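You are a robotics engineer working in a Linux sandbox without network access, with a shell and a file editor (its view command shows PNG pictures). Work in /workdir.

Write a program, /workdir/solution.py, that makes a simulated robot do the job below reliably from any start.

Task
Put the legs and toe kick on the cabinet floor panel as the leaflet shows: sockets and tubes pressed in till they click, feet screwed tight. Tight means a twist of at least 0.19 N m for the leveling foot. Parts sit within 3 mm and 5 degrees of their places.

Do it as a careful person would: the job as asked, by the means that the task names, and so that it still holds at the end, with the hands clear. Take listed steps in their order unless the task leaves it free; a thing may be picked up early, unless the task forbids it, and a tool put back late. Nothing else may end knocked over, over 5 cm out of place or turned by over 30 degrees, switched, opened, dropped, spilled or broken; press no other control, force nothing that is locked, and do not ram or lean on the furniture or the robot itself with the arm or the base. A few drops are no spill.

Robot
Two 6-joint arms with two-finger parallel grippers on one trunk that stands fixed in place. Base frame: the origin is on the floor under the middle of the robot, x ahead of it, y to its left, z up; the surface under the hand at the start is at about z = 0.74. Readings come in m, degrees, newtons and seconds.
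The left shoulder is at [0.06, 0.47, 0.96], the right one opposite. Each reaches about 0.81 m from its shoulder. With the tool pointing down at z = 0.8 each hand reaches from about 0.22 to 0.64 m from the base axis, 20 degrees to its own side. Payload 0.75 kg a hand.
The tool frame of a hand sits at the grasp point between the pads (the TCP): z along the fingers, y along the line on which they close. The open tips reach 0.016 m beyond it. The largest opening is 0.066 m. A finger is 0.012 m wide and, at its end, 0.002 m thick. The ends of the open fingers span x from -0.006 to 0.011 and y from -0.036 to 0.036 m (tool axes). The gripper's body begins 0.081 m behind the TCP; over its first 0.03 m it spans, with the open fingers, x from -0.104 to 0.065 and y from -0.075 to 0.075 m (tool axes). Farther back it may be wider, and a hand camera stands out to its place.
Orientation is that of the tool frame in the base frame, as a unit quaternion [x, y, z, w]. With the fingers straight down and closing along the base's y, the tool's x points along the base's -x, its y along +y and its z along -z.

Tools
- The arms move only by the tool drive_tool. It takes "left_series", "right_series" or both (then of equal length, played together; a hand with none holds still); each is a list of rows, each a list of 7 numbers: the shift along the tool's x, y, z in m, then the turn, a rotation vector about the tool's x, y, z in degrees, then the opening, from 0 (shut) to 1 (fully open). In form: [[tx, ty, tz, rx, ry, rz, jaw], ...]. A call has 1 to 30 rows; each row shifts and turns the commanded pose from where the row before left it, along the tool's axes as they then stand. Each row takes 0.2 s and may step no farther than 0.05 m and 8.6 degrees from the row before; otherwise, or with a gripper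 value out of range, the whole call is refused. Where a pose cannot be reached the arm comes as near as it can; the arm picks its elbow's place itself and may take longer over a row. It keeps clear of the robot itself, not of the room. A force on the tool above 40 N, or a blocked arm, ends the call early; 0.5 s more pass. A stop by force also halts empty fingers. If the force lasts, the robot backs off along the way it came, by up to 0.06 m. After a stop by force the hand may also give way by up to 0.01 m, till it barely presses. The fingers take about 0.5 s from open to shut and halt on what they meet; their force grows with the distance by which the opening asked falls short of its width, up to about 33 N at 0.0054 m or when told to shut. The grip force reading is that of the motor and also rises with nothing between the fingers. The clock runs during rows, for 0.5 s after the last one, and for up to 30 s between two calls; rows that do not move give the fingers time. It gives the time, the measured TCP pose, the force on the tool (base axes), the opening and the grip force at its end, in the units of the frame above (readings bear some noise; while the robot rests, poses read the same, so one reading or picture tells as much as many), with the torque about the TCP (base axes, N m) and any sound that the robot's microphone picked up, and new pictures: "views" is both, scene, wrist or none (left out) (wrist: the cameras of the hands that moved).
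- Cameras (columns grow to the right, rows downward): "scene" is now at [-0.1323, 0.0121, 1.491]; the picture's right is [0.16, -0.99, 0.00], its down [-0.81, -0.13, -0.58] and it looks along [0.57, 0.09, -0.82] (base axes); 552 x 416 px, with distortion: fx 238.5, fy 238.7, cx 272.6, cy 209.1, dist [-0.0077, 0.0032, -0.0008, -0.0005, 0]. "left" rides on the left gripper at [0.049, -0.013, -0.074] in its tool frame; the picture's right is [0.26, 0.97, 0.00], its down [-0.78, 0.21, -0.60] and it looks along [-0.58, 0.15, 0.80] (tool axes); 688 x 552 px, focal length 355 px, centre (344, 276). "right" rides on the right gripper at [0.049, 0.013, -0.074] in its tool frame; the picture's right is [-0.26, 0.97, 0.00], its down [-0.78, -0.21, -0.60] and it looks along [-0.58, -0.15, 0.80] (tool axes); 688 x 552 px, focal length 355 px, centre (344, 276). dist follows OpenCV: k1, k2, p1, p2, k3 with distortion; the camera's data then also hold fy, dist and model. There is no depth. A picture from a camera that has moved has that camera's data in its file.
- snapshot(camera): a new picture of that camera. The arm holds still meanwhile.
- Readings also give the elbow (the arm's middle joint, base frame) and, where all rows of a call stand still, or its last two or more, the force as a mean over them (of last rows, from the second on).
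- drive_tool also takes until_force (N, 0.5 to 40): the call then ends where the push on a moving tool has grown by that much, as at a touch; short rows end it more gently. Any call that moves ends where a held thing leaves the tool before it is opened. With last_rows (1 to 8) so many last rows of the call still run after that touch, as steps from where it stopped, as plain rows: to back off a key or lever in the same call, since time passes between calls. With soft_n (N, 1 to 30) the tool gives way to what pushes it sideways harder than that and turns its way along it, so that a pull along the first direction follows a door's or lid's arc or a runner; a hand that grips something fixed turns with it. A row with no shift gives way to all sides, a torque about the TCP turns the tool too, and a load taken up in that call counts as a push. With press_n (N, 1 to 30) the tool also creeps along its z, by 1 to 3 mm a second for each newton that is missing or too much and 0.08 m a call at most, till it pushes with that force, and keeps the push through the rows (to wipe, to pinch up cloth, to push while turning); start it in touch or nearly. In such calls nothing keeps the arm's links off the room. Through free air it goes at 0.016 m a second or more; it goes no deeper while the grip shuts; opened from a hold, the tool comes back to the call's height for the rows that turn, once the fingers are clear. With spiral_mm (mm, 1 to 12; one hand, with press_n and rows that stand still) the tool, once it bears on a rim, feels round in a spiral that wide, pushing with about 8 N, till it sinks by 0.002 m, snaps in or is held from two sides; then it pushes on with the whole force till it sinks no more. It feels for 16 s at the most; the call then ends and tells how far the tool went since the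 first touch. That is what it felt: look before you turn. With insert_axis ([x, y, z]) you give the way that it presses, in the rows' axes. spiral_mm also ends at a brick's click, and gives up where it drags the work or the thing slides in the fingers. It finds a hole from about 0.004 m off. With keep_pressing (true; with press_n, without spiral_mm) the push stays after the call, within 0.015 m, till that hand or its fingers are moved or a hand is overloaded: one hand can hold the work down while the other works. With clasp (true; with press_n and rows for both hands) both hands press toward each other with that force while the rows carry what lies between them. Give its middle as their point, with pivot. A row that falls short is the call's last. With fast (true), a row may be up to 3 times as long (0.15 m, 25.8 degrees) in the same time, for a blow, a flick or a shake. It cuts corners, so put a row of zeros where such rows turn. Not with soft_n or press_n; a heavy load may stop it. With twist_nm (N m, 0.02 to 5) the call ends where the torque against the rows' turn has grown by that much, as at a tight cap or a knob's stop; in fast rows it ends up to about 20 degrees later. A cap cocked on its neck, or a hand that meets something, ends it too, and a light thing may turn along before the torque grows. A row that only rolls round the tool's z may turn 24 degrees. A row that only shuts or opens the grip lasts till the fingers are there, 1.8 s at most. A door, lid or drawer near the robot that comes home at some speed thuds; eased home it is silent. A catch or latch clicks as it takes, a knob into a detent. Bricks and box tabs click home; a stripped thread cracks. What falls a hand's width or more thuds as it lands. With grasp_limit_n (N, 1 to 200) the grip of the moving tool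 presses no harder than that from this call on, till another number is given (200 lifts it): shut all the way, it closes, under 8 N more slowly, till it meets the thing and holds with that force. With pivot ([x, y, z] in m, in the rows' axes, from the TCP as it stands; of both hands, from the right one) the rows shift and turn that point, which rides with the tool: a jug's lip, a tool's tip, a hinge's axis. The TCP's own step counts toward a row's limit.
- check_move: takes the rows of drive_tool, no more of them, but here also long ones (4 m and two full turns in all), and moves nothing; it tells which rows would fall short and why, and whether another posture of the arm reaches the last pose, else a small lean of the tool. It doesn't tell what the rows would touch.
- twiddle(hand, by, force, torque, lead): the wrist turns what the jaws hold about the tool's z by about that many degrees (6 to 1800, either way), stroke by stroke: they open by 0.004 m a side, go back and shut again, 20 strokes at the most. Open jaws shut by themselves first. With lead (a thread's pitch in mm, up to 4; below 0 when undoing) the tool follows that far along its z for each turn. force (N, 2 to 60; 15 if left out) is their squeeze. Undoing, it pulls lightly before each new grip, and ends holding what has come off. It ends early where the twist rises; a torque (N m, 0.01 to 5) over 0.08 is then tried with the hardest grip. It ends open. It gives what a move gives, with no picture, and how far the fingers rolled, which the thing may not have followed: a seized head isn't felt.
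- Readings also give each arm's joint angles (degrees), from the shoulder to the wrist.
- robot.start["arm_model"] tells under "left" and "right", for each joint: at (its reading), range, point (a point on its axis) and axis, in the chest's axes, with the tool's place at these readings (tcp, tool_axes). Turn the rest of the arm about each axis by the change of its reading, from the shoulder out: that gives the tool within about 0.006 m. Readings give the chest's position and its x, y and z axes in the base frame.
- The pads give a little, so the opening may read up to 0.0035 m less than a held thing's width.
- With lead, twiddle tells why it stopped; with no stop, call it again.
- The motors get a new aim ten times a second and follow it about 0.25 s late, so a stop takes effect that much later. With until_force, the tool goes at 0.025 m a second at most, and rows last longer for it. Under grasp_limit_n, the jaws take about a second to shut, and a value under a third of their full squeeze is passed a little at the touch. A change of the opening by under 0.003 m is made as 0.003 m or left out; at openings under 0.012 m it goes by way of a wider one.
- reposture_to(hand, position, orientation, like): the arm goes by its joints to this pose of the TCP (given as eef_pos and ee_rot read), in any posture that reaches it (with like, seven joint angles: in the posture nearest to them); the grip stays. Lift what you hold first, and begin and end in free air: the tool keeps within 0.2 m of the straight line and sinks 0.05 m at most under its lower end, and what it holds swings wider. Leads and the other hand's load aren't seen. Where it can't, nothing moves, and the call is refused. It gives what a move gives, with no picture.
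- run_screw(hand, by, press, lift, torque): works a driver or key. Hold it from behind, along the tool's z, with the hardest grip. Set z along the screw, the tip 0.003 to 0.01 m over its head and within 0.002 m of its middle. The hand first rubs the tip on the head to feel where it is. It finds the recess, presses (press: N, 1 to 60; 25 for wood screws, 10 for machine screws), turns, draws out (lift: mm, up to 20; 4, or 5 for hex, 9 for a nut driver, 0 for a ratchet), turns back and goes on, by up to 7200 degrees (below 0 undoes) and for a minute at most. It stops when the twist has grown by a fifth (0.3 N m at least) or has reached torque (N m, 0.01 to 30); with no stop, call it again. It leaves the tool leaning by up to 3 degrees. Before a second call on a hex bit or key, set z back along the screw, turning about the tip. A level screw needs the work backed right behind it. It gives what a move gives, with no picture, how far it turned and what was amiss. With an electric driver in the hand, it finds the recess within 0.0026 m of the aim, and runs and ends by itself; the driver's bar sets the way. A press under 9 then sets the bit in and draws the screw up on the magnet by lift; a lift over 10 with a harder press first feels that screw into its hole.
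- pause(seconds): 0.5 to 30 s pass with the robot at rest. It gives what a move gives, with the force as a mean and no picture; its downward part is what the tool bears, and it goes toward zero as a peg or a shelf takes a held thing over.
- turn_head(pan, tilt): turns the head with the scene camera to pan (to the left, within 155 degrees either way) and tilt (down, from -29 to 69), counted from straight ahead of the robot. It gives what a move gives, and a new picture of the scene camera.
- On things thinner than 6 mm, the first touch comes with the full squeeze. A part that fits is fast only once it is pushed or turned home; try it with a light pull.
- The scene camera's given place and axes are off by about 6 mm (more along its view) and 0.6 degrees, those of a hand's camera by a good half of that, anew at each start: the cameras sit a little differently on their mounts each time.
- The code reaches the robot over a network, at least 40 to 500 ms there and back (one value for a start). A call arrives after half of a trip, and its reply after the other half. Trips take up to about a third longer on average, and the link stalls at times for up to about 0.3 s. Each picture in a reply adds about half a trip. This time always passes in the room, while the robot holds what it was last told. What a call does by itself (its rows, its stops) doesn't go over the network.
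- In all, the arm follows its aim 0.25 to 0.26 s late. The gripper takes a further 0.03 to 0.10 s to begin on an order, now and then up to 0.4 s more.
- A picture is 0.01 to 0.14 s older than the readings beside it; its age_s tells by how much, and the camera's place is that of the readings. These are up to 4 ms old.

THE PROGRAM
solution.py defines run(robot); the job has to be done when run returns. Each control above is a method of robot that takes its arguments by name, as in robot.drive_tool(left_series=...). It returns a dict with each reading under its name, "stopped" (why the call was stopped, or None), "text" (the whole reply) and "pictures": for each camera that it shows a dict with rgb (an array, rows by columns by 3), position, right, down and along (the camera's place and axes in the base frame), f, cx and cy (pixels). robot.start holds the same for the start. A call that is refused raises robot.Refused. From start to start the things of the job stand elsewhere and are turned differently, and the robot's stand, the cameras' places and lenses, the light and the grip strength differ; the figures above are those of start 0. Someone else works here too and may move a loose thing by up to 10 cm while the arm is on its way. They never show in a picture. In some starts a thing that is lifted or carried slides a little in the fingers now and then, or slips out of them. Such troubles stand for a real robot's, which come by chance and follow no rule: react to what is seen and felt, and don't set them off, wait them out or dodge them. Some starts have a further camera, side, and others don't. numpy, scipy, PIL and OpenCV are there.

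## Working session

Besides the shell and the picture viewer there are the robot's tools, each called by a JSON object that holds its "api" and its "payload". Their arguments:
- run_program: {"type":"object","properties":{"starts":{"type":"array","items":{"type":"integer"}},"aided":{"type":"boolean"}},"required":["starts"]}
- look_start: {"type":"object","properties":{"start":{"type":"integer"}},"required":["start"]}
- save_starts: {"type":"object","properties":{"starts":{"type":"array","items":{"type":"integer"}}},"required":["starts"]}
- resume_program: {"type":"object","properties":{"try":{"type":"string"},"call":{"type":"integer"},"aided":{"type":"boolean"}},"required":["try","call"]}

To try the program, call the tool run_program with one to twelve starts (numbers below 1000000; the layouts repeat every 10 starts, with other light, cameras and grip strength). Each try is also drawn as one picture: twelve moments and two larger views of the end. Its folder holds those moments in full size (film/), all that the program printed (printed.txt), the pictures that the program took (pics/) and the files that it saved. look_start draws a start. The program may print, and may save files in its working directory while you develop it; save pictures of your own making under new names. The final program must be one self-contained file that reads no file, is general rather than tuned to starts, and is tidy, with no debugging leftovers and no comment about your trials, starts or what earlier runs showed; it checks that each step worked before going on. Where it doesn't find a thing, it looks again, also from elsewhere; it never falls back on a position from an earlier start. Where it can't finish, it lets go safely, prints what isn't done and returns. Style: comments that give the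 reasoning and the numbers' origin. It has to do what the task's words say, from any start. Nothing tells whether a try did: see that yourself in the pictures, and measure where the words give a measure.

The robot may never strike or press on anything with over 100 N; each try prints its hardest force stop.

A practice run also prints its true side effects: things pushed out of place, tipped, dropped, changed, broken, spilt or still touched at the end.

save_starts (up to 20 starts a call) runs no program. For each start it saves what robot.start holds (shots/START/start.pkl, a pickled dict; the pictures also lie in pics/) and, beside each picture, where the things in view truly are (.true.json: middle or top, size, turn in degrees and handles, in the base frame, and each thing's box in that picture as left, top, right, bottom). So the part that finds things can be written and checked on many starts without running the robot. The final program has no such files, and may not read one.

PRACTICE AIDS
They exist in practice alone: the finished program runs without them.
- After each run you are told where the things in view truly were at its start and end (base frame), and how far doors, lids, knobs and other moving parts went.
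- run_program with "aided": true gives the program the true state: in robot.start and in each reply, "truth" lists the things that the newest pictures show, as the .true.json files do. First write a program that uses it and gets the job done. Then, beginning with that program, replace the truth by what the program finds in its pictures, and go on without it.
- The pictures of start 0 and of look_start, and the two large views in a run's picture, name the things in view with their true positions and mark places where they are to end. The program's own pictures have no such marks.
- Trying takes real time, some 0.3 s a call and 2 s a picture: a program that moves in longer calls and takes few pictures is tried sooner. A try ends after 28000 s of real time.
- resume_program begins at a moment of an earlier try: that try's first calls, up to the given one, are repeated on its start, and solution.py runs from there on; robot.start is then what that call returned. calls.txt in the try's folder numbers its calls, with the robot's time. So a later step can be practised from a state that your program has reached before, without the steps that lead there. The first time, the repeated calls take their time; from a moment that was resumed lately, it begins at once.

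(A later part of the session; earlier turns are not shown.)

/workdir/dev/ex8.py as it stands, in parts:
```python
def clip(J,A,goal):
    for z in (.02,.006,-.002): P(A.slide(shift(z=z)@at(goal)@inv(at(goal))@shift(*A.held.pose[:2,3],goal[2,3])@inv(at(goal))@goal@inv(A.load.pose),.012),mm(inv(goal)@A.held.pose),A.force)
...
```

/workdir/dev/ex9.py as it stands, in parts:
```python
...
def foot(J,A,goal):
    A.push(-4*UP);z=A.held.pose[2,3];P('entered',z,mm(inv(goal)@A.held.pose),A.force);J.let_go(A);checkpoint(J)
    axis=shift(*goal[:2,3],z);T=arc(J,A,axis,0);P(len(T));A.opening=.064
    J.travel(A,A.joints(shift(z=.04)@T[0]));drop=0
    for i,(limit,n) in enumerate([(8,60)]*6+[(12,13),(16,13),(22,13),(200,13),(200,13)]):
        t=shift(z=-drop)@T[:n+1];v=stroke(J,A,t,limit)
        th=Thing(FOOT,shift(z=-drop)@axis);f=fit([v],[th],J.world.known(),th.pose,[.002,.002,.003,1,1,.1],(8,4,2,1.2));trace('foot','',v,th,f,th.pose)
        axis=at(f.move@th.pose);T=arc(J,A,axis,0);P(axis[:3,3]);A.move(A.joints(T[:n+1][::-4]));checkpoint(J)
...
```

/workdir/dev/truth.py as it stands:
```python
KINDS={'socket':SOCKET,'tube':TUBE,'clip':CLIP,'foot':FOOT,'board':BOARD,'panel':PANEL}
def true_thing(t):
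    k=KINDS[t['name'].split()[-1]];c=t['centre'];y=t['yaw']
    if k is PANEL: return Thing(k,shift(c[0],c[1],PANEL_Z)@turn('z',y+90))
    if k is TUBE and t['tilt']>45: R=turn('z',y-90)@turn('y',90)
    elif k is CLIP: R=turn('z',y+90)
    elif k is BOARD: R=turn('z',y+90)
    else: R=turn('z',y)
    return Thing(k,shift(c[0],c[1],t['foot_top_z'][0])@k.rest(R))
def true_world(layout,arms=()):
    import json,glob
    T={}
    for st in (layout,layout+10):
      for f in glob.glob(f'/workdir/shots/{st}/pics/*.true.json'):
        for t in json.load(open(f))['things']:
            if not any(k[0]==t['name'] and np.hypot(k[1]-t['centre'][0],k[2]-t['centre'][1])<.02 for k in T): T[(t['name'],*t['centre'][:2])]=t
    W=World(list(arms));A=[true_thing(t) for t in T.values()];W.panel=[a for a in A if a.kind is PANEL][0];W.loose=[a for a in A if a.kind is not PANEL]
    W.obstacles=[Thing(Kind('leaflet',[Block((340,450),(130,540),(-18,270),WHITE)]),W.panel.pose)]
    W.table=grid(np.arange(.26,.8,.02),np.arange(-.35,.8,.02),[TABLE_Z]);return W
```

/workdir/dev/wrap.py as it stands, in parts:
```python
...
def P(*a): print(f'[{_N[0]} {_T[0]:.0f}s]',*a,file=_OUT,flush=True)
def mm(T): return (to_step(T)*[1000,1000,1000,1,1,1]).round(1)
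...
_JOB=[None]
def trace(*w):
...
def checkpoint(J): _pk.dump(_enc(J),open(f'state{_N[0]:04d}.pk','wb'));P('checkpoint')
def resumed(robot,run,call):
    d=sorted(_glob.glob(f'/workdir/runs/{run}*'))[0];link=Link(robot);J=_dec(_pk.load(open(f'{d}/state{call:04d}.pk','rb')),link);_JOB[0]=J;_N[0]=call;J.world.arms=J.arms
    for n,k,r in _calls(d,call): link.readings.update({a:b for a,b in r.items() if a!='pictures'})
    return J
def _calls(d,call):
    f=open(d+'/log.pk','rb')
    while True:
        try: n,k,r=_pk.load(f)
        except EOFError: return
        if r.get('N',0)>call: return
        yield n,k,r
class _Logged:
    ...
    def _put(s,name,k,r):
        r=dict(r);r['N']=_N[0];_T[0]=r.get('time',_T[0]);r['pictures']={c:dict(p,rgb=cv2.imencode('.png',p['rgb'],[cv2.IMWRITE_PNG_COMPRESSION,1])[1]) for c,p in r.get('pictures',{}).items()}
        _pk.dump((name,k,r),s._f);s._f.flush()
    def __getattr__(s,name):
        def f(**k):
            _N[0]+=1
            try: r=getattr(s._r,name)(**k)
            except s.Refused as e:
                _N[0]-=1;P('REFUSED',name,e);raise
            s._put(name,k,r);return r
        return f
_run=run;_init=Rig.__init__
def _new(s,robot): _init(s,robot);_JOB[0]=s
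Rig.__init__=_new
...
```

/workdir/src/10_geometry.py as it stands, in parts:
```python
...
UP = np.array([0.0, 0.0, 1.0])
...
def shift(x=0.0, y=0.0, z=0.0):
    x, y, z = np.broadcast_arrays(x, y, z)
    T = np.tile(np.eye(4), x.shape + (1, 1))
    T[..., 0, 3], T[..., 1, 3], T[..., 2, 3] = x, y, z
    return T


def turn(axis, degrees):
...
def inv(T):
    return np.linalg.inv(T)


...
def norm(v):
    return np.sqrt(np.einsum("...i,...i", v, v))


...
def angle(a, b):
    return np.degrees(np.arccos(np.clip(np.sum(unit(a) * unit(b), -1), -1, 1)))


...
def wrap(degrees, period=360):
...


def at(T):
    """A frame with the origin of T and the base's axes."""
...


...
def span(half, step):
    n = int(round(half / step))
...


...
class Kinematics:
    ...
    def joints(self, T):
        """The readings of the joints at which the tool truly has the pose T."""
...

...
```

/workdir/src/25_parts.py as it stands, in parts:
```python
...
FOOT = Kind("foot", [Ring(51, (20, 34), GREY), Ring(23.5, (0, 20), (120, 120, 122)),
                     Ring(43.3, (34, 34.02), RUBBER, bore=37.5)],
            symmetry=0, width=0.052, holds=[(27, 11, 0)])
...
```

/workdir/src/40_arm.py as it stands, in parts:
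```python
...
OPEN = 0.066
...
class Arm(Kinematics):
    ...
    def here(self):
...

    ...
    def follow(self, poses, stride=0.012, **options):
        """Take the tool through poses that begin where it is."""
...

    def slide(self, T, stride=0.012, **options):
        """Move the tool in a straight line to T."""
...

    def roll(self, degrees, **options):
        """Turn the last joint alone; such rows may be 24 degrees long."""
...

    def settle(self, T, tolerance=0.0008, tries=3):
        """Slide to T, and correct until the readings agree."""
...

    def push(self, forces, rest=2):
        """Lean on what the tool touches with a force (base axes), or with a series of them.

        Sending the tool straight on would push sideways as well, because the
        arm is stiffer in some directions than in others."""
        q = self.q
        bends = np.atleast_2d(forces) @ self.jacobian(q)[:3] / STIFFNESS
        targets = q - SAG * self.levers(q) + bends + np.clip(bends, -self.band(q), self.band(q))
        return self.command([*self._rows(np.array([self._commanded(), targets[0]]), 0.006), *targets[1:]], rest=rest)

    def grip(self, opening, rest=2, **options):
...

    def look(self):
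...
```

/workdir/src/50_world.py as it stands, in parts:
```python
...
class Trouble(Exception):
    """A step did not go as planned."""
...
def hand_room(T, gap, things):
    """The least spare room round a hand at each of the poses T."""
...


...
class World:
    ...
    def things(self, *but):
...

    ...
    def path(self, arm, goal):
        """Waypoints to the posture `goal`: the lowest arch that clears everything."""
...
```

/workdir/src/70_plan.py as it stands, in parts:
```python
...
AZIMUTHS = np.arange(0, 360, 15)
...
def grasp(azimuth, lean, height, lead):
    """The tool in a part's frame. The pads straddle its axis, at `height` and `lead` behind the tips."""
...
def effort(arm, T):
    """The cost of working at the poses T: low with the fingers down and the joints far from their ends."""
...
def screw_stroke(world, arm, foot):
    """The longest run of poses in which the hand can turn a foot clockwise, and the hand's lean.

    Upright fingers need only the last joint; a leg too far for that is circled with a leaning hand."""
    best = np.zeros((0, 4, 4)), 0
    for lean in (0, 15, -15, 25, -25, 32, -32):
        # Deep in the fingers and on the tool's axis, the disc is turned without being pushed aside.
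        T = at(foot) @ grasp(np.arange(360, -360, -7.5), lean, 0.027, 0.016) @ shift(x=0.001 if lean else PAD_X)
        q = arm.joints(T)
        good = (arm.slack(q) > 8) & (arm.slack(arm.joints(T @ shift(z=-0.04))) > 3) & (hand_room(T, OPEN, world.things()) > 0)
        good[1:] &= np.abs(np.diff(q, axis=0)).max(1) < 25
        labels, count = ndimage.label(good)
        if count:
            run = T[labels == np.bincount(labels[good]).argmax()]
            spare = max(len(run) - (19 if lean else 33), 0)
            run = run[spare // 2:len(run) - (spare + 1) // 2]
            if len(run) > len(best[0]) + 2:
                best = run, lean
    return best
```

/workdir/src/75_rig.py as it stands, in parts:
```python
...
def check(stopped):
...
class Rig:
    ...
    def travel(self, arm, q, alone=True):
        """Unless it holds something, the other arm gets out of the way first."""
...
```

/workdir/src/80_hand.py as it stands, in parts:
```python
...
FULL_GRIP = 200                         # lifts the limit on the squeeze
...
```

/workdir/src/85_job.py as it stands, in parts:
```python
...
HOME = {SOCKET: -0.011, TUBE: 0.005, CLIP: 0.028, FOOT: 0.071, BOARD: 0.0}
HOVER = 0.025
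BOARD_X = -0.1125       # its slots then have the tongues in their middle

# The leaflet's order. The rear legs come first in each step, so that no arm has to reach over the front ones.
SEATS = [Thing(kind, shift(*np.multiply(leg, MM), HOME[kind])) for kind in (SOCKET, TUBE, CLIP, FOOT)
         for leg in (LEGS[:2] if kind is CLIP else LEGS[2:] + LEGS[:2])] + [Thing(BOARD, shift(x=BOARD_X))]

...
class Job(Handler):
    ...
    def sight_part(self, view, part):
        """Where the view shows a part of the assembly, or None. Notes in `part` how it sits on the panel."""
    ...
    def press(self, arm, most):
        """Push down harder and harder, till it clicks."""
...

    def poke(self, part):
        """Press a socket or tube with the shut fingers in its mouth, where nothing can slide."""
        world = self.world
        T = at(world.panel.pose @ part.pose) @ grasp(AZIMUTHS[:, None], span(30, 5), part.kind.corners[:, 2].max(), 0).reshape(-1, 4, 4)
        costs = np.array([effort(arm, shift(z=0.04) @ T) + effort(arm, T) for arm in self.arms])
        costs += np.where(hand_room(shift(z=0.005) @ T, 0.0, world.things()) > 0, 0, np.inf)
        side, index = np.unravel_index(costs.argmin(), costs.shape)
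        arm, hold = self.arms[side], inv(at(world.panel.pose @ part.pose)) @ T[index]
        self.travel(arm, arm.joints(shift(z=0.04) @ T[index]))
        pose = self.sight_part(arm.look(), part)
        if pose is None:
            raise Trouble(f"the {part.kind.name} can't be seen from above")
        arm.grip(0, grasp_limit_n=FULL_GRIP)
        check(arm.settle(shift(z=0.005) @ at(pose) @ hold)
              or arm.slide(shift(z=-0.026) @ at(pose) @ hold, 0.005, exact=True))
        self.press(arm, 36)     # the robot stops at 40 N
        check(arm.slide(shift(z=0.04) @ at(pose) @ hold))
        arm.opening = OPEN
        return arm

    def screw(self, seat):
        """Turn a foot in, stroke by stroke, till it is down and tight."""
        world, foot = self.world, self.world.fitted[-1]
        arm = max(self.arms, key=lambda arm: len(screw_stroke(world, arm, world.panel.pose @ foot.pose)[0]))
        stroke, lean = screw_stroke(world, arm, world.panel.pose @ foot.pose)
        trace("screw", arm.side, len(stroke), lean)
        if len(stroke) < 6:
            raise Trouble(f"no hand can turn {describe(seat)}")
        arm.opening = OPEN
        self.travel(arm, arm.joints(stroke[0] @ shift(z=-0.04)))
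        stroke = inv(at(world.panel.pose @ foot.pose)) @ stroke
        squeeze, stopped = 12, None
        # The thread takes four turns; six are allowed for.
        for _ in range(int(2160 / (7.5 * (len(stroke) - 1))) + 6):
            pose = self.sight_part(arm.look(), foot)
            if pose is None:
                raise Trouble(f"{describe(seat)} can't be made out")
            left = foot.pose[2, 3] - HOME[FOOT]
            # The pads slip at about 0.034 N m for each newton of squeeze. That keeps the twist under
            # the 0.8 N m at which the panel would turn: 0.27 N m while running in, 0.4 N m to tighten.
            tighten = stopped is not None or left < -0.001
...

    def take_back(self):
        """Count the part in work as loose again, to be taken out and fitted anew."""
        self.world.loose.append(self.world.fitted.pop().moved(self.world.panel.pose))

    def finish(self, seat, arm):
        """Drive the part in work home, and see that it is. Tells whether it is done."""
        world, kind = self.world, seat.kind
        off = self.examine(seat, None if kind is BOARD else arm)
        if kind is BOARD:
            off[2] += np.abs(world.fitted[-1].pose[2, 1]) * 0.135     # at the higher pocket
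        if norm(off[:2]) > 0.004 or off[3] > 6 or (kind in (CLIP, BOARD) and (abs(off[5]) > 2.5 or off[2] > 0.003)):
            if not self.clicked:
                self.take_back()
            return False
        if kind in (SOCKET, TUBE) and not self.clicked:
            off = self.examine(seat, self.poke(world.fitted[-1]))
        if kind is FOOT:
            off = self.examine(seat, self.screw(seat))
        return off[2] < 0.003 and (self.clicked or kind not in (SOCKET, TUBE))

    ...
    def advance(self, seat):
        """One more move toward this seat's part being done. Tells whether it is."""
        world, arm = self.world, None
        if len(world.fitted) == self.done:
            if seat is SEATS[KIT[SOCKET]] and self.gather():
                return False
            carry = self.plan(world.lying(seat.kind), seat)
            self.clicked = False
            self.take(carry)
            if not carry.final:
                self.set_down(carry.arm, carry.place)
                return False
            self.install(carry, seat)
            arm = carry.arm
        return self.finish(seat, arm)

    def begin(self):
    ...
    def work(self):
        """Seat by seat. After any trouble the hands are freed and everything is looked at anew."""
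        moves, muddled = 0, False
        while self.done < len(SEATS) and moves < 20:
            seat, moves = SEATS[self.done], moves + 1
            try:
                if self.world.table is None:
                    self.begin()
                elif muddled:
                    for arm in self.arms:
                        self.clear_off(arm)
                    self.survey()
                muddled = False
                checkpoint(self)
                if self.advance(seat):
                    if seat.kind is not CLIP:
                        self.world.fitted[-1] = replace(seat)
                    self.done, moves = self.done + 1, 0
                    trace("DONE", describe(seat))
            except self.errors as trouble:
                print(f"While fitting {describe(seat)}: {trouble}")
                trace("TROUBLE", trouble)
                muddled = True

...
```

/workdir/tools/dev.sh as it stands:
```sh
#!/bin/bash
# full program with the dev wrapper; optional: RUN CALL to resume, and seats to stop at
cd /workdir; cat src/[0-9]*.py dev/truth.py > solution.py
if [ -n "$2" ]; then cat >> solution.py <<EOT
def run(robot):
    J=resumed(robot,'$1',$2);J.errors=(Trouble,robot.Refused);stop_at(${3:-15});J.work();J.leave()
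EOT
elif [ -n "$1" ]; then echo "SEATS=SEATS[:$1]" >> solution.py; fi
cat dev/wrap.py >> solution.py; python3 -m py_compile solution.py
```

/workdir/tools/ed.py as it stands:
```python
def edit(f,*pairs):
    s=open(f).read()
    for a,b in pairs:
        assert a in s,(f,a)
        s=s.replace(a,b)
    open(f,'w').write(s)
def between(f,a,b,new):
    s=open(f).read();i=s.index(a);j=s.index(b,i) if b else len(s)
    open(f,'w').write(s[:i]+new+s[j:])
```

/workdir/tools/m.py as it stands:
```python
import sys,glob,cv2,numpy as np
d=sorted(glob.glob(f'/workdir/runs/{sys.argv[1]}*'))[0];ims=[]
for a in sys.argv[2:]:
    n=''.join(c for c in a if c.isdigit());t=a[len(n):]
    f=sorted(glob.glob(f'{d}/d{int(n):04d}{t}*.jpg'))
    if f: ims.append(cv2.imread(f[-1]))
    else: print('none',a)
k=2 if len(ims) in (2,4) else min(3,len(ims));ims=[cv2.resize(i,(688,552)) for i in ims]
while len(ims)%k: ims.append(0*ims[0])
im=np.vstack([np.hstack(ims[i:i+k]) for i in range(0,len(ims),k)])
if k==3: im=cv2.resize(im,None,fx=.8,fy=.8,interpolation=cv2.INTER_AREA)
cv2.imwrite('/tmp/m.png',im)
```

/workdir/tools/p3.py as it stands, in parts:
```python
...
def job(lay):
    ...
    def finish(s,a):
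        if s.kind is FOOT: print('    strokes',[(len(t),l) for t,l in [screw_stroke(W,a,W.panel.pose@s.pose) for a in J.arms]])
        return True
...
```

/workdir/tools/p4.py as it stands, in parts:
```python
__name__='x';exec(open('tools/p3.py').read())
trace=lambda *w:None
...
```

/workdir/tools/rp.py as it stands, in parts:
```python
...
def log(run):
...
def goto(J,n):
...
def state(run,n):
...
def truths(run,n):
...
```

```bash
cd /workdir && cat > /tmp/z.py <<'EOF'
exec(open('tools/rp.py').read())
L=log('019')
for leg,a,b in (((.483,.092),365,436),((.49,.361),467,586)):
  for n in range(a,b):
    nm,k,r=L[n];T=[t for t in truths('019',n) if np.hypot(t['centre'][0]-leg[0],t['centre'][1]-leg[1])<.03]
    if nm=='snapshot': print(n,' | '.join('%s %s y%d t%d %s'%(t['name'].split()[-1][:4],(np.array(t['centre'][:2])*1000).round().astype(int),t['yaw'],t['tilt'],t['foot_top_z']) for t in sorted(T,key=lambda t:t['name'])),[(t['centre'][:2],t['yaw']) for t in truths('019',n) if 'panel' in t['name']])
    if r.get('heard'): print(n,'HEARD',r['heard'])
EOF
python3 /tmp/z.py
```

```text
369 sock [483  91] y179 t0 [0.747, 0.786] | tube [483  91] y39 t0 [0.763, 0.848] | foot [483  92] y-86 t0 [0.84, 0.875] [([0.404, 0.228], -91.0)]
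371 sock [483  91] y179 t0 [0.747, 0.786] | tube [483  91] y39 t0 [0.763, 0.848] | foot [483  92] y-86 t0 [0.84, 0.875] [([0.404, 0.228], -91.0)]
379 sock [483  92] y179 t1 [0.747, 0.788] | tube [483  93] y39 t1 [0.763, 0.849] | foot [482  94] y35 t1 [0.838, 0.874] [([0.404, 0.228], -91.0)]
387 sock [483  92] y179 t2 [0.747, 0.788] | tube [483  94] y39 t2 [0.763, 0.85] | foot [482  96] y155 t2 [0.836, 0.873] [([0.404, 0.229], -91.0)]
395 sock [483  92] y179 t1 [0.748, 0.788] | tube [482  91] y39 t1 [0.764, 0.85] | foot [482  91] y-84 t1 [0.835, 0.87] [([0.404, 0.229], -91.0)]
403 sock [482  91] y179 t2 [0.747, 0.789] | tube [482  90] y39 t2 [0.764, 0.85] | foot [481  89] y38 t2 [0.833, 0.869] [([0.404, 0.229], -91.0)]
411 sock [482  91] y179 t2 [0.747, 0.789] | tube [482  90] y39 t2 [0.764, 0.85] | foot [481  89] y158 t2 [0.831, 0.867] [([0.404, 0.229], -91.0)]
419 sock [483  91] y179 t2 [0.747, 0.788] | tube [482  90] y39 t2 [0.764, 0.85] | foot [481  89] y-80 t2 [0.829, 0.865] [([0.404, 0.229], -91.0)]
427 sock [483  91] y179 t2 [0.747, 0.788] | tube [483  90] y39 t2 [0.764, 0.85] | foot [482  89] y-88 t2 [0.829, 0.864] [([0.404, 0.229], -91.0)]
435 sock [483  91] y179 t1 [0.747, 0.788] | tube [482  90] y39 t1 [0.764, 0.85] | foot [482  89] y-102 t1 [0.829, 0.864] [([0.404, 0.229], -91.0)]
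471 sock [489 362] y179 t0 [0.747, 0.786] | tube [489 362] y179 t0 [0.763, 0.848] | foot [488 362] y-161 t0 [0.84, 0.875] [([0.404, 0.229], -91.0)]
473 sock [489 362] y179 t0 [0.747, 0.786] | tube [489 362] y179 t0 [0.763, 0.848] | foot [488 362] y-161 t0 [0.84, 0.875] [([0.404, 0.229], -91.0)]
481 sock [490 361] y179 t1 [0.747, 0.787] | tube [489 361] y179 t1 [0.763, 0.849] | foot [488 360] y-40 t1 [0.839, 0.874] [([0.404, 0.228], -91.0)]
489 sock [489 361] y179 t0 [0.747, 0.787] | tube [489 361] y179 t0 [0.764, 0.849] | foot [489 361] y81 t0 [0.837, 0.872] [([0.404, 0.228], -91.0)]
497 sock [490 361] y178 t1 [0.748, 0.788] | tube [491 360] y178 t1 [0.764, 0.85] | foot [491 360] y-156 t1 [0.835, 0.871] [([0.404, 0.228], -92.0)]
505 sock [487 363] y179 t1 [0.748, 0.788] | tube [486 364] y179 t1 [0.764, 0.85] | foot [486 364] y-35 t1 [0.834, 0.869] [([0.403, 0.229], -91.0)]
513 sock [487 363] y179 t1 [0.748, 0.788] | tube [487 364] y179 t1 [0.765, 0.85] | foot [487 365] y86 t1 [0.832, 0.867] [([0.403, 0.229], -91.0)]
521 sock [487 363] y179 t1 [0.748, 0.789] | tube [488 362] y179 t1 [0.765, 0.851] | foot [488 362] y-152 t1 [0.83, 0.865] [([0.403, 0.229], -91.0)]
529 sock [488 363] y179 t1 [0.748, 0.789] | tube [488 362] y179 t1 [0.765, 0.851] | foot [489 362] y150 t1 [0.83, 0.865] [([0.403, 0.229], -91.0)]
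536 sock [488 363] y179 t3 [0.747, 0.79] | tube [490 364] y179 t3 [0.764, 0.851] | foot [492 365] y140 t3 [0.828, 0.866] [([0.403, 0.229], -91.0)]
543 sock [488 364] y179 t4 [0.747, 0.792] | tube [489 366] y179 t4 [0.764, 0.852] | foot [491 369] y148 t4 [0.829, 0.867] [([0.403, 0.23], -91.0)]
551 sock [488 365] y179 t6 [0.747, 0.794] | tube [491 367] y179 t6 [0.765, 0.854] | foot [494 370] y140 t6 [0.829, 0.868] [([0.403, 0.23], -91.0)]
559 sock [488 365] y179 t6 [0.747, 0.794] | tube [491 368] y179 t6 [0.765, 0.854] | foot [493 371] y149 t6 [0.829, 0.869] [([0.403, 0.23], -91.0)]
567 sock [489 365] y179 t8 [0.747, 0.797] | tube [492 370] y179 t8 [0.765, 0.856] | foot [496 375] y140 t8 [0.829, 0.871] [([0.403, 0.23], -91.0)]
575 sock [488 365] y179 t7 [0.749, 0.797] | tube [490 370] y179 t7 [0.767, 0.857] | foot [492 374] y142 t7 [0.83, 0.872] [([0.403, 0.23], -91.0)]
583 sock [488 365] y179 t7 [0.75, 0.798] | tube [491 370] y179 t7 [0.768, 0.858] | foot [493 374] y140 t7 [0.831, 0.873] [([0.403, 0.23], -91.0)]
585 sock [488 365] y179 t7 [0.75, 0.798] | tube [491 370] y179 t7 [0.768, 0.858] | foot [493 374] y140 t7 [0.831, 0.873] [([0.403, 0.23], -91.0)]
```

```bash
cd /workdir && cat > /tmp/z.py <<'EOF'
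exec(open('tools/rp.py').read())
L=log('019');J=state('019',350);a=J.arms[0]
for lo,hi in ((371,412),(473,548)):
  goto(J,lo+3);ref=a.here[:3,3].copy();print('ref',ref)
  for n in range(lo,hi):
    goto(J,n);nm,k,r=L[n]
    if nm=='snapshot': print('--');continue
    rows=np.array(k['left_series']);print(n,len(rows),'cmd',(rows[:,:3].sum(0)*1000).round(1),rows[:,5].sum().round(),rows[-1,6].round(1),'| tcp',((a.here[:3,3]-ref)*1000).round(1),'gap %.1f'%(a.gap*1000),'F',a.force,'T',r['left_wrist_torque'][2],r['left_grasp_force'])
EOF
python3 /tmp/z.py | sed -E 's/  +/ /g; s/\[ /[/g' | head -75
```

```text
ref [0.4875 0.0982 0.8678]
--
372 7 cmd [6.1 -1.6 52.5] 0.0 1.0 | tcp [4.8 -0.2 6.1] gap 65.7 F [2. 0.2 2.1] T -0.05 0.2
373 4 cmd [0.4 1.9 -10.9] 1.0 1.0 | tcp [0.9 -0.8 -0. ] gap 65.7 F [9.6 -7.9 -1.1] T 0.06 0.0
374 4 cmd [-4. -1.1 11.4] -0.0 1.0 | tcp [0. 0. 0.] gap 65.7 F [-8.7 8. -1.2] T 0.01 0.2
375 1 cmd [0. 0. 0.] 0.0 0.0 | tcp [1. -0.6 -0.7] gap 50.2 F [3.6 -3.7 2.8] T 0.01 9.8
376 12 cmd [0. 0. 0.] 240.0 0.0 | tcp [2.7 0.7 -2.2] gap 50.2 F [8. -7.6 5.4] T 0.1 9.6
377 1 cmd [0. 0. 0.] 0.0 1.0 | tcp [2.2 0.4 -1.8] gap 66.0 F [1. -2.1 1.1] T 0.08 0.2
378 12 cmd [0. 0. 0.] -240.0 1.0 | tcp [1.3 0.2 -3.2] gap 66.0 F [3.6 -1.7 0.9] T -0.05 0.0
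--
380 3 cmd [-2.7 2.1 -13.6] -1.0 1.0 | tcp [-0.6 2.3 1.5] gap 66.0 F [9. -7.8 -0.4] T -0.08 0.0
381 3 cmd [1. -1.4 14.4] 1.0 1.0 | tcp [0.1 1.8 0.5] gap 66.0 F [-8.5 6.9 -0.1] T 0.06 0.1
382 3 cmd [-0.7 0.6 1.6] -0.0 1.0 | tcp [0.1 1.7 -0.6] gap 66.0 F [-4.5 4.1 0.1] T 0.02 0.1
383 1 cmd [0. 0. 0.] 0.0 0.0 | tcp [-0.3 2.7 -2.6] gap 49.2 F [-9. 7. -0.7] T 0.02 9.8
384 12 cmd [0. 0. 0.] 240.0 0.0 | tcp [2.7 2.7 -4. ] gap 49.5 F [-6.8 5.7 0. ] T 0.13 10.4
385 1 cmd [0. 0. 0.] 0.0 1.0 | tcp [1.2 2.9 -4.8] gap 66.0 F [-3.8 4. -0.7] T 0.07 0.1
386 12 cmd [0. 0. 0.] -240.0 1.0 | tcp [1.1 3.5 -5.9] gap 66.0 F [-0.5 -0.4 0.4] T -0.1 0.0
--
388 3 cmd [-1.1 1.5 -14.8] -1.0 1.0 | tcp [-0.7 4.7 -0.2] gap 66.0 F [9.2 -7.6 -0.6] T -0.05 0.1
389 3 cmd [1.7 -1.7 14.1] -0.0 1.0 | tcp [0.2 3.8 -0.9] gap 66.0 F [-5.8 6.4 -0.7] T -0.08 0.0
390 3 cmd [-0. 0.1 1.8] 1.0 1.0 | tcp [0.3 2.9 -3.7] gap 66.0 F [-9.9 8.2 -0.9] T 0.06 0.0
391 1 cmd [0. 0. 0.] 0.0 0.0 | tcp [0.1 2.5 -3.7] gap 49.5 F [0.4 0.3 3.6] T 0.0 9.8
392 12 cmd [0. 0. 0.] 240.0 0.0 | tcp [1.5 1.8 -5.4] gap 49.5 F [0.9 -1.8 -1.2] T 0.14 9.9
393 1 cmd [0. 0. 0.] 0.0 1.0 | tcp [1.9 2.3 -5.5] gap 66.0 F [0.1 0.2 -0.4] T 0.09 0.0
394 12 cmd [0. 0. 0.] -240.0 1.0 | tcp [1.3 2.2 -5.2] gap 66.0 F [-3. 3.2 0.5] T -0.05 0.0
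--
396 3 cmd [5.2 2.8 -1.2] -0.0 1.0 | tcp [-1.1 1.2 -5.4] gap 66.0 F [-2.9 3.6 -0.9] T -0.06 0.0
397 3 cmd [0.7 -1.1 -1.1] -0.0 1.0 | tcp [-0.6 0.5 -2.7] gap 66.0 F [-7.1 7.2 0.2] T -0.06 0.1
398 3 cmd [0.3 -0.4 1.6] 0.0 1.0 | tcp [-0.6 0.3 -2.7] gap 66.0 F [-8. 7.8 -1.1] T -0.07 0.1
399 1 cmd [0. 0. 0.] 0.0 0.0 | tcp [-0.2 -2.3 -2.8] gap 51.5 F [-0.5 0.8 2.3] T -0.05 7.0
400 12 cmd [0. 0. 0.] 240.0 0.0 | tcp [0.7 -1.1 -4.8] gap 51.5 F [-7.6 6. -0.2] T 0.13 6.5
401 1 cmd [0. 0. 0.] 0.0 1.0 | tcp [0.5 -1.2 -5.3] gap 66.0 F [-3.3 4.3 -0.8] T 0.04 0.0
402 12 cmd [0. 0. 0.] -240.0 1.0 | tcp [0.2 -1.7 -5.8] gap 66.0 F [2.5 -1.5 0.8] T -0.08 0.0
--
404 3 cmd [-0.8 4.1 4.9] -0.0 1.0 | tcp [-2.9 -0.6 -8.4] gap 66.0 F [0.6 0.3 0. ] T -0.03 0.1
405 4 cmd [1.4 -4.6 -17.9] 1.0 1.0 | tcp [-1.5 -2.1 -3. ] gap 66.0 F [2.8 -3.6 -1.3] T 0.06 0.1
406 4 cmd [-0.7 2.1 19.5] -0.0 1.0 | tcp [-0.5 -3.4 -4.9] gap 66.0 F [0.5 -0.3 2.3] T 0.09 0.1
407 1 cmd [0. 0. 0.] 0.0 0.0 | tcp [-0.8 -3.1 -5.3] gap 51.2 F [-7.6 6.8 1.8] T 0.11 7.5
408 12 cmd [0. 0. 0.] 240.0 0.0 | tcp [-0.9 -0.9 -9.1] gap 49.8 F [-4.1 3.8 1.6] T 0.12 8.8
409 1 cmd [0. 0. 0.] 0.0 1.0 | tcp [-0.8 -1.2 -10.6] gap 66.0 F [-3.5 3.1 -0.5] T 0.01 0.0
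410 12 cmd [0. 0. 0.] -240.0 1.0 | tcp [-2.5 -1.2 -11.8] gap 66.0 F [-7.6 6.8 -0.9] T -0.03 0.1
--
ref [0.4907 0.3691 0.8687]
--
474 6 cmd [4.5 3.2 43.8] 0.0 1.0 | tcp [2.7 1.5 -0.3] gap 65.7 F [1.4 0.1 1.8] T -0.07 0.2
475 3 cmd [1. -0.4 -9.9] 0.0 1.0 | tcp [1.6 0.9 -1.4] gap 65.7 F [6. -1.8 -1.7] T -0.05 0.1
476 3 cmd [2.1 -3.5 -5.1] 0.0 1.0 | tcp [0. 0. 0.] gap 65.7 F [0.4 0.4 -3.2] T -0.08 0.0
477 1 cmd [0. 0. 0.] 0.0 0.0 | tcp [0.9 -0.7 1.8] gap 51.5 F [-0.7 1.4 0.4] T -0.08 8.0
478 12 cmd [0. 0. 0.] 240.0 0.0 | tcp [1.5 -0.2 1.8] gap 51.2 F [3.7 -0.3 -2.3] T 0.09 7.6
479 1 cmd [0. 0. 0.] 0.0 1.0 | tcp [1.5 -1.1 2. ] gap 66.0 F [0.6 -0.2 -1.9] T 0.03 0.0
480 12 cmd [0. 0. 0.] -240.0 1.0 | tcp [1.7 -1.8 3.3] gap 66.0 F [-0.2 0.4 -1.9] T -0.02 0.0
--
482 4 cmd [-5.3 3.9 18.7] -0.0 1.0 | tcp [0.7 -1.5 -3.7] gap 66.0 F [0.4 -0.9 2.7] T -0.04 0.0
483 4 cmd [2.3 -6.7 -15.4] -0.0 1.0 | tcp [2. -1.1 -2.9] gap 66.0 F [2.2 -0.9 -1.8] T -0.08 0.1
484 3 cmd [-0.2 1.2 -1. ] -0.0 1.0 | tcp [1.5 -1.8 -1.3] gap 66.0 F [1.2 -0.5 -3.3] T -0.02 0.0
485 1 cmd [0. 0. 0.] 0.0 0.0 | tcp [1.1 -1.5 0.7] gap 50.5 F [-0.2 -1. -0.5] T -0.08 7.8
486 12 cmd [0. 0. 0.] 240.0 0.0 | tcp [1.9 0.6 -0.7] gap 50.5 F [3.9 -1.6 0.7] T 0.17 7.4
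487 1 cmd [0. 0. 0.] 0.0 1.0 | tcp [2. 0.6 -0.5] gap 65.7 F [1.5 -1.3 -2.4] T 0.08 0.1
488 12 cmd [0. 0. 0.] -239.0 1.0 | tcp [1.5 0.4 0.5] gap 65.7 F [0.7 0.8 -1.5] T -0.04 0.1
--
490 4 cmd [1. 6.3 17.8] 0.0 1.0 | tcp [0.9 -0.4 -6.1] gap 65.7 F [0.6 0.8 2.2] T -0.01 0.0
491 3 cmd [2. -4.7 -5.9] 0.0 1.0 | tcp [1.1 -0.7 -5. ] gap 65.7 F [-6. 1.2 0.6] T 0.04 0.0
492 3 cmd [-1.4 -4.3 -10.9] 0.0 1.0 | tcp [3.2 -1.6 -3.1] gap 65.7 F [1.1 -1.9 -3.9] T 0.02 0.1
493 1 cmd [0. 0. 0.] 0.0 0.0 | tcp [4.2 -1.7 -1.4] gap 51.2 F [-0.6 -0.3 -0.8] T 0.01 6.0
494 12 cmd [0. 0. 0.] 240.0 0.0 | tcp [4.8 0.1 -1.1] gap 50.8 F [2.8 -0.5 -0.1] T 0.1 5.4
495 1 cmd [0. 0. 0.] 0.0 1.0 | tcp [4.9 0. -0.9] gap 65.7 F [1.5 -0.7 -2.8] T 0.08 0.0
496 12 cmd [0. 0. 0.] -240.0 1.0 | tcp [5.7 -0.1 -0.3] gap 65.7 F [2. -0.7 -2.4] T -0.04 0.1
--
498 3 cmd [2.6 5. 14.5] -0.0 1.0 | tcp [3.4 -1.4 -6.5] gap 65.7 F [-2.7 1.5 0. ] T -0.06 0.0
499 3 cmd [-1.8 -3.9 -11.2] -0.0 1.0 | tcp [4.7 -2.2 -5. ] gap 65.7 F [1.6 0.2 -3. ] T -0.03 0.2
500 3 cmd [-3. 3.9 3.5] 1.0 1.0 | tcp [2.4 -1.6 -7. ] gap 65.7 F [5.8 -2.2 -0.7] T 0.04 0.1
501 1 cmd [0. 0. 0.] 0.0 0.0 | tcp [2.1 -0.9 -6.6] gap 50.2 F [5.8 -1.4 0.1] T 0.01 5.2
502 12 cmd [0. 0. 0.] 240.0 0.0 | tcp [1. 0.4 -7.9] gap 50.2 F [4.1 -1.5 -2. ] T 0.12 5.2
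503 1 cmd [0. 0. 0.] 0.0 1.0 | tcp [-0. 0.6 -7.7] gap 66.0 F [0.4 -0.8 -2.7] T 0.07 0.1
504 12 cmd [0. 0. 0.] -240.0 1.0 | tcp [0.3 -0.1 -7.2] gap 66.0 F [1.9 0.4 -1.5] T -0.09 0.0
```

```bash
cd /workdir && python3 tools/m.py 019 379part 481part 300take 583part
```

```text
(no output)
```

View /tmp/m.png

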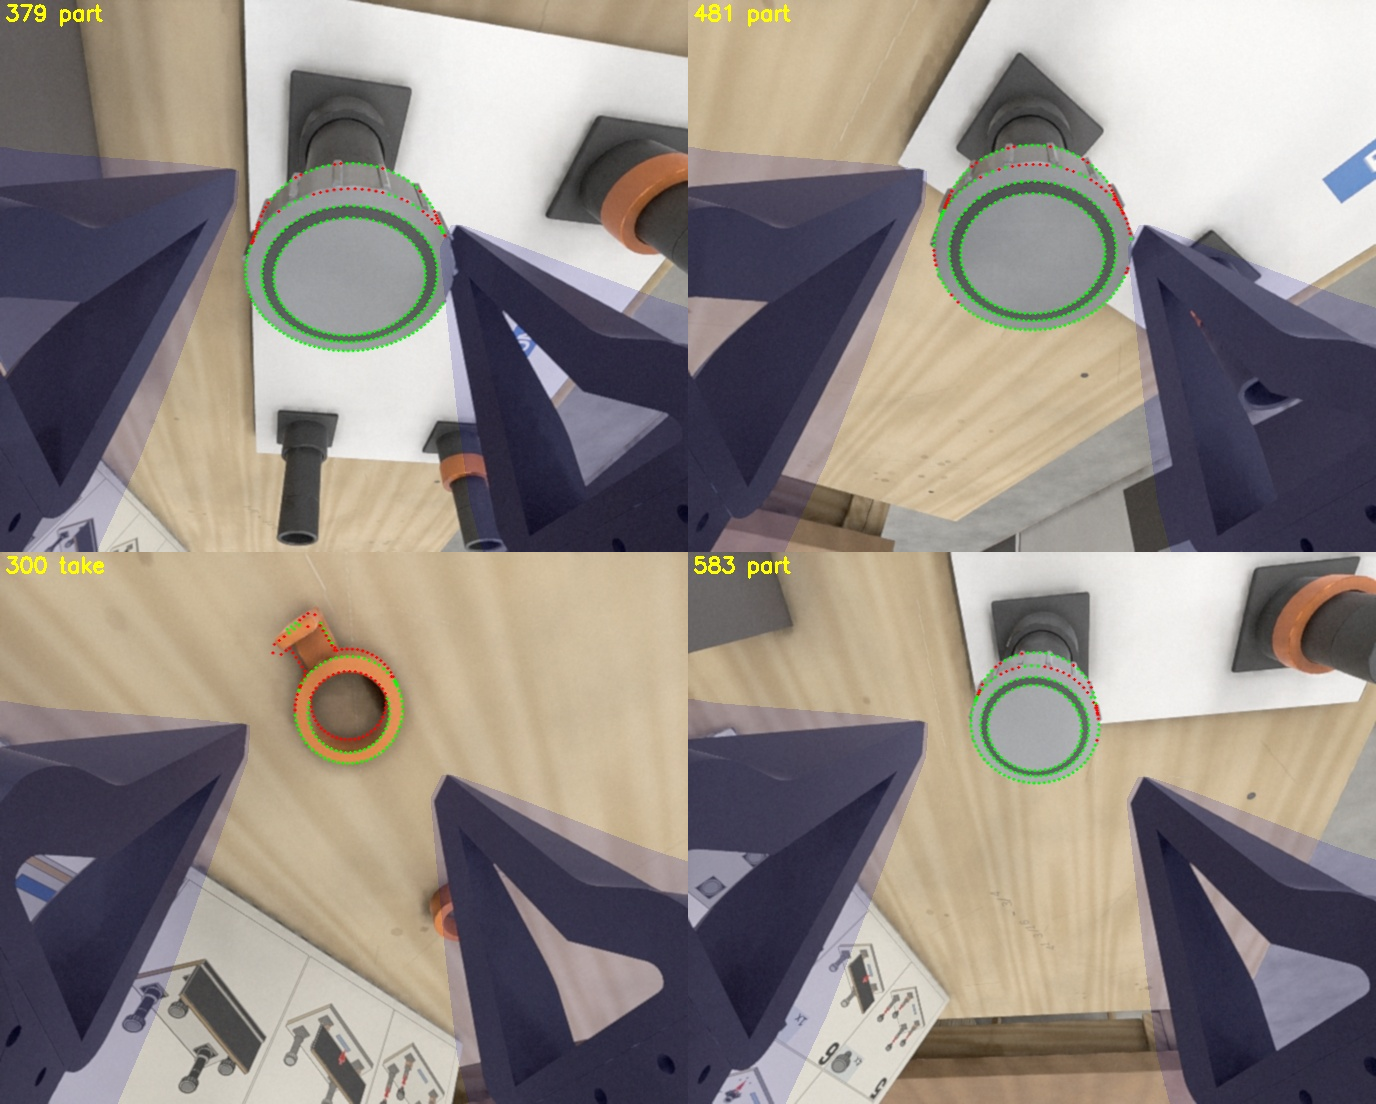

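```bash
cd /workdir && head -3 runs/019_start3/calls.txt; tail -2 runs/019_start3/calls.txt; ls runs/019_start3/state*
cat > /tmp/e.py <<'EOF'
import sys;sys.path.insert(0,'tools')
from ed import *
edit('src/40_arm.py',('''    def push(self, forces''','''    def descend(self, T, tolerance=0.0006):
        """Come down to within 3 mm over T, exactly in line with it.

        The joints keep moving one way, so their friction stays the same and the corrections hold."""
        for _ in range(3):
            for height in (0.016, 0.009, 0.004, 0.001):
                stopped = self.slide(shift(z=height) @ T, exact=True, rest=2)
                miss = (self.here - T)[:3, 3]
                if stopped or miss[2] < 0.003:
                    break
            stopped = stopped or self.push(0 * UP)
            trace("descend", mm(inv(at(T)) @ at(self.here)), self.force)
            if stopped or norm((self.here - T)[:2, 3]) < tolerance:
                break
            tolerance *= 1.5
        return stopped

    def push(self, forces'''))
f='src/85_job.py'
between(f,'    def poke(','    def take_back','''    def poke(self, part):
        """Press on a part's top, or into its mouth, with the shut fingers: there nothing can slide."""
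        world, top = self.world, part.kind.corners[:, 2].max()
        T = at(world.panel.pose @ part.pose) @ grasp(AZIMUTHS[:, None], span(35, 5), top, 0).reshape(-1, 4, 4)
        costs = np.array([effort(arm, shift(z=0.04) @ T) + effort(arm, T) + norm(arm.joints(T) - arm.q) / 200
                          for arm in self.arms])
        costs = np.where(np.isfinite(costs) & (hand_room(shift(z=0.008) @ T, 0.0, world.things()) > 0), costs, np.inf)
        side, index = np.unravel_index(costs.argmin(), costs.shape)
        arm, hold = self.arms[side], inv(at(world.panel.pose @ part.pose)) @ T[index]
        self.travel(arm, arm.joints(shift(z=0.04) @ T[index]))
        pose = self.sight_part(arm.look(), part)
        if pose is None:
            raise Trouble(f"the {part.kind.name} can't be seen from above")
        T = at(pose @ shift(z=top)) @ shift(z=-top) @ hold
        arm.grip(0, grasp_limit_n=FULL_GRIP)
        check(arm.descend(shift(z=0.003) @ T, 0.0015)
              or arm.slide(shift(z=-0.002 if part.kind is FOOT else -0.026) @ T, 0.005, exact=True))
        self.press(arm, 30 if part.kind is FOOT else 36)        # the robot stops at 40 N
        check(arm.slide(shift(z=0.04) @ T))
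        arm.grip(OPEN)
        return arm

    def straddle(self, foot):
        """Bring open fingers round a foot. Returns the arm, and the poses of a stroke about the leg's axis."""
        world = self.world
        strokes = {arm: screw_stroke(world, arm, world.panel.pose @ foot.pose) for arm in self.arms}
        arm = max(strokes, key=lambda arm: len(strokes[arm]))
        stroke = inv(at(world.panel.pose @ foot.pose)) @ strokes[arm]
        trace("screw", arm.side, len(stroke))
        if len(stroke) < 6:
            raise Trouble("no hand can turn the foot")
        arm.opening = OPEN
        self.travel(arm, arm.joints(at(world.panel.pose @ foot.pose) @ stroke[0] @ shift(z=-0.045)))
        pose = self.sight_part(arm.look(), foot)
        if pose is None:
            raise Trouble("the foot can't be made out")
        stroke = at(pose @ shift(z=0.027)) @ shift(z=-0.027) @ stroke
        check(arm.slide(stroke[0] @ shift(z=-0.018), exact=True) or arm.descend(stroke[0]))
        return arm, stroke

    @staticmethod
    def twist(arm, poses):
        """Turn the hand through poses that begin where it is: by its last joint alone if it is upright."""
        if angle(poses[0, :3, 2], -UP) < 5:
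            return arm.roll(arm.joints(poses)[-1, 5] - arm.joints(poses)[0, 5])
        return arm.follow(poses, 0.02, exact=True)

    def run_in(self, foot):
        """Turn a foot till it sinks no more, or till its leg begins to lean.

        Sockets are only a push fit, and a few newtons sideways on the foot rock them loose.
        So the squeeze is light, and the hand keeps its place from stroke to stroke."""
        arm, stroke = self.straddle(foot)
        squeeze, left = SQ, foot.pose[2, 3] - HOME[FOOT]
        for _ in range(20):
            poses = stroke[:int(np.clip((left + 0.0005) / PITCH * 48, 9, len(stroke)))]
            arm.grip(0, rest=1, grasp_limit_n=squeeze)
            g = self.link.readings[arm.side + "_grasp_force"]
            check(arm.push(-BIAS * UP, rest=0) or self.twist(arm, poses))
            trace("stroke", round(left * 1000, 1), squeeze, g, self.link.readings[arm.side + "_grasp_force"], self.link.readings[arm.side + "_wrist_torque"][2], arm.force, mm(inv(at(stroke[0])) @ at(arm.here))[:3])
            check(arm.push(0 * UP, rest=0))
            arm.grip(OPEN, rest=1, grasp_limit_n=FULL_GRIP)
            check(self.twist(arm, poses[::-1]))
            if self.sight_part(arm.look(), foot) is None:
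                raise Trouble("the foot can't be made out")
            before, left = left, foot.pose[2, 3] - HOME[FOOT]
            stuck = before - left < 0.4 * PITCH * (len(poses) - 1) / 48
            if (stuck and left < 0.0025) or left < 0 or angle(foot.pose[:3, 2], UP) > 3:
                break
            squeeze += 2 * stuck
            stroke = shift(z=left - before) @ stroke
            miss = (arm.here - stroke[0])[:3, 3]
            if norm(miss[:2]) > 0.0015 or abs(miss[2]) > 0.005:
                check(arm.descend(stroke[0]))
        check(arm.slide(arm.here @ shift(z=-0.045), 0.02))
        return left < 0.0025

    def tighten(self, foot):
        """Turn a foot on in small steps, till the wrist feels enough twist. Tells whether it did."""
        arm, stroke = self.straddle(foot)
        # The pads slip at about 0.034 N m for each newton of squeeze.
        arm.grip(0, rest=1, grasp_limit_n=18)
        check(arm.push(-6 * UP, rest=0))
        centre = at(stroke[0] @ shift(x=-0.001))
        for count in range(min(20, int(len(stroke) * 1.5))):
            check(self.twist(arm, centre @ turn("z", -4.0 * np.array([count, count + 1])) @ inv(centre) @ stroke[0]))
            torque = self.link.readings[arm.side + "_wrist_torque"] @ -arm.here[:3, 2]
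            trace("tighten", round(torque, 2), self.link.readings[arm.side + "_grasp_force"], arm.force)
            if torque > TIGHT:
                break
        arm.grip(OPEN, rest=1, grasp_limit_n=FULL_GRIP)
        check(arm.slide(arm.here @ shift(z=-0.045), 0.02))
        return torque > TIGHT

    def screw(self, foot):
        """Screw a foot tight, pressing its leg home again after each round. Returns the arm that did so."""
        for _ in range(6):
            down = self.run_in(foot)
            self.poke(foot)
            if down and self.tighten(foot):
                return self.poke(foot)
        raise Trouble("the foot does not come tight")

''')
edit(f,("self.screw(seat))","self.screw(world.fitted[-1]))"),("HOVER = 0.025\n","HOVER = 0.025\nPITCH = 0.003\nSQ, BIAS = 4, 3\n# The wrist's reading includes up to 0.12 N m of its own friction, over the 0.19 N m asked for.\nTIGHT = 0.4\n"))
edit('src/70_plan.py',("clockwise, and the hand's lean.","clockwise."),("    best = np.zeros((0, 4, 4)), 0\n","    best = np.zeros((0, 4, 4))\n"),("len(best[0]) + 2:\n                best = run, lean","len(best) + 2:\n                best = run"))
edit('tools/p3.py',("[(len(t),l) for t,l in","[(len(t),angle(t[0,:3,2],-UP).round() if len(t) else 0) for t in"))
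edit('dev/wrap.py',("""    for n,k,r in _calls(d,call): link.readings.update({a:b for a,b in r.items() if a!='pictures'})
""","""    link.readings.update(robot.start)
    for n,k,r in _calls(d,call): link.readings.update({a:b for a,b in r.items() if a!='pictures'})
"""),("""            s._put(name,k,r);return r
""","""            s._put(name,k,r)
            if name=='snapshot' and _JOB[0] and 10<=_JOB[0].done<14 and 'truth' in r: _leg(r)
            return r
"""),("_run=run;","""def _leg(r):
    J=_JOB[0];c=(J.world.panel.pose@SEATS[J.done].pose)[:2,3];T=r['truth'];T=T['things'] if isinstance(T,dict) else T
    T=sorted([t for t in T if norm(np.array(t['centre'][:2])-c)<.035 and ('socket' in t['name'] or 'foot' in t['name'])],key=lambda t:t['name'])
    if len(T)==2: P('   true','sock t%d'%T[0]['tilt'],T[0]['foot_top_z'],'foot',T[1]['centre'],'y%d'%T[1]['yaw'])
_run=run;"""))
EOF
python3 /tmp/e.py; tools/dev.sh 019 350 12
```

```text
1 5.3 s drive_tool
2 10.3 s drive_tool
3 11.6 s turn_head
598 1143.1 s drive_tool
599 1143.4 s snapshot
runs/019_start3/state0298.pk
runs/019_start3/state0320.pk
runs/019_start3/state0328.pk
runs/019_start3/state0350.pk
runs/019_start3/state0435.pk
runs/019_start3/state0451.pk
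runs/019_start3/state0583.pk
runs/019_start3/state0585.pk
```

```bash
cd /workdir && python3 - <<'EOF'
import sys;sys.path.insert(0,'tools')
from ed import *
edit('src/85_job.py',("        return self.finish(seat, arm)\n","            checkpoint(self)\n        return self.finish(seat, arm)\n"))
EOF
tools/dev.sh 019 350 12
```

```text
(no output)
```

{"api": "resume_program", "payload": {"try": "019_start3", "call": 350, "aided": true}}

```text
start 3: the program ran to its end; ended at 1500 s after 445 calls; force stops 0; side effects: none; picture: runs/020_start3/film.png
truly, at the start (base frame, m): cabinet floor panel middle [0.406, 0.228, 0.749], turned -91.0 degrees; toe kick clip middle [0.587, 0.629, 0.757], turned -155.0 degrees; toe kick clip middle [0.587, 0.463, 0.757], turned -3.0 degrees; toe kick board middle [0.636, 0.148, 0.789], turned -98.0 degrees; leg socket middle [0.333, 0.523, 0.759], turned -90.0 degrees; leg tube middle [0.387, -0.009, 0.755], turned 85.0 degrees; leveling foot middle [0.534, -0.025, 0.757], turned 161.0 degrees; leg socket middle [0.293, 0.652, 0.759], turned -78.0 degrees; leg tube middle [0.312, -0.285, 0.755], turned 59.0 degrees; leveling foot middle [0.352, -0.11, 0.757], turned -99.0 degrees; leg socket middle [0.429, 0.504, 0.759], turned -153.0 degrees; leg tube middle [0.466, -0.126, 0.755], turned -178.0 degrees; leveling foot middle [0.623, -0.119, 0.757], turned -153.0 degrees; leg socket middle [0.42, 0.593, 0.759], turned -107.0 degrees; leg tube middle [0.445, -0.251, 0.755], turned 69.0 degrees; leveling foot middle [0.614, -0.238, 0.757], turned 110.0 degrees
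truly, at the end (base frame, m): cabinet floor panel middle [0.404, 0.228, 0.749], turned -91.0 degrees; toe kick clip middle [0.333, 0.365, 0.803], turned -90.0 degrees; toe kick clip middle [0.326, 0.095, 0.803], turned -87.0 degrees; toe kick board middle [0.636, 0.148, 0.789], turned -98.0 degrees; leg socket middle [0.341, 0.365, 0.766], turned -91.0 degrees; leg tube middle [0.335, 0.095, 0.806], turned -157.0 degrees; leveling foot middle [0.534, -0.025, 0.757], turned 161.0 degrees; leg socket middle [0.335, 0.095, 0.767], turned 179.0 degrees; leg tube middle [0.483, 0.092, 0.806], turned 39.0 degrees; leveling foot middle [0.483, 0.092, 0.845], turned -80.0 degrees; leg socket middle [0.489, 0.362, 0.766], turned 179.0 degrees; leg tube middle [0.341, 0.365, 0.806], turned 30.0 degrees; leveling foot middle [0.623, -0.119, 0.757], turned -153.0 degrees; leg socket middle [0.483, 0.092, 0.766], turned 179.0 degrees; leg tube middle [0.489, 0.362, 0.806], turned 179.0 degrees; leveling foot middle [0.489, 0.362, 0.845], turned -165.0 degrees
While fitting the foot at the rear right: stopped in row 9 (left hand): the held thing left the tool; the commanded pose is now the measured one
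While fitting the foot at the rear right: stopped in row 4 (left hand): the held thing left the tool; the commanded pose is now the measured one
While fitting the foot at the rear right: stopped in row 3 (left hand): the held thing left the tool; the commanded pose is now the measured one
The legs and the toe kick are on.
```

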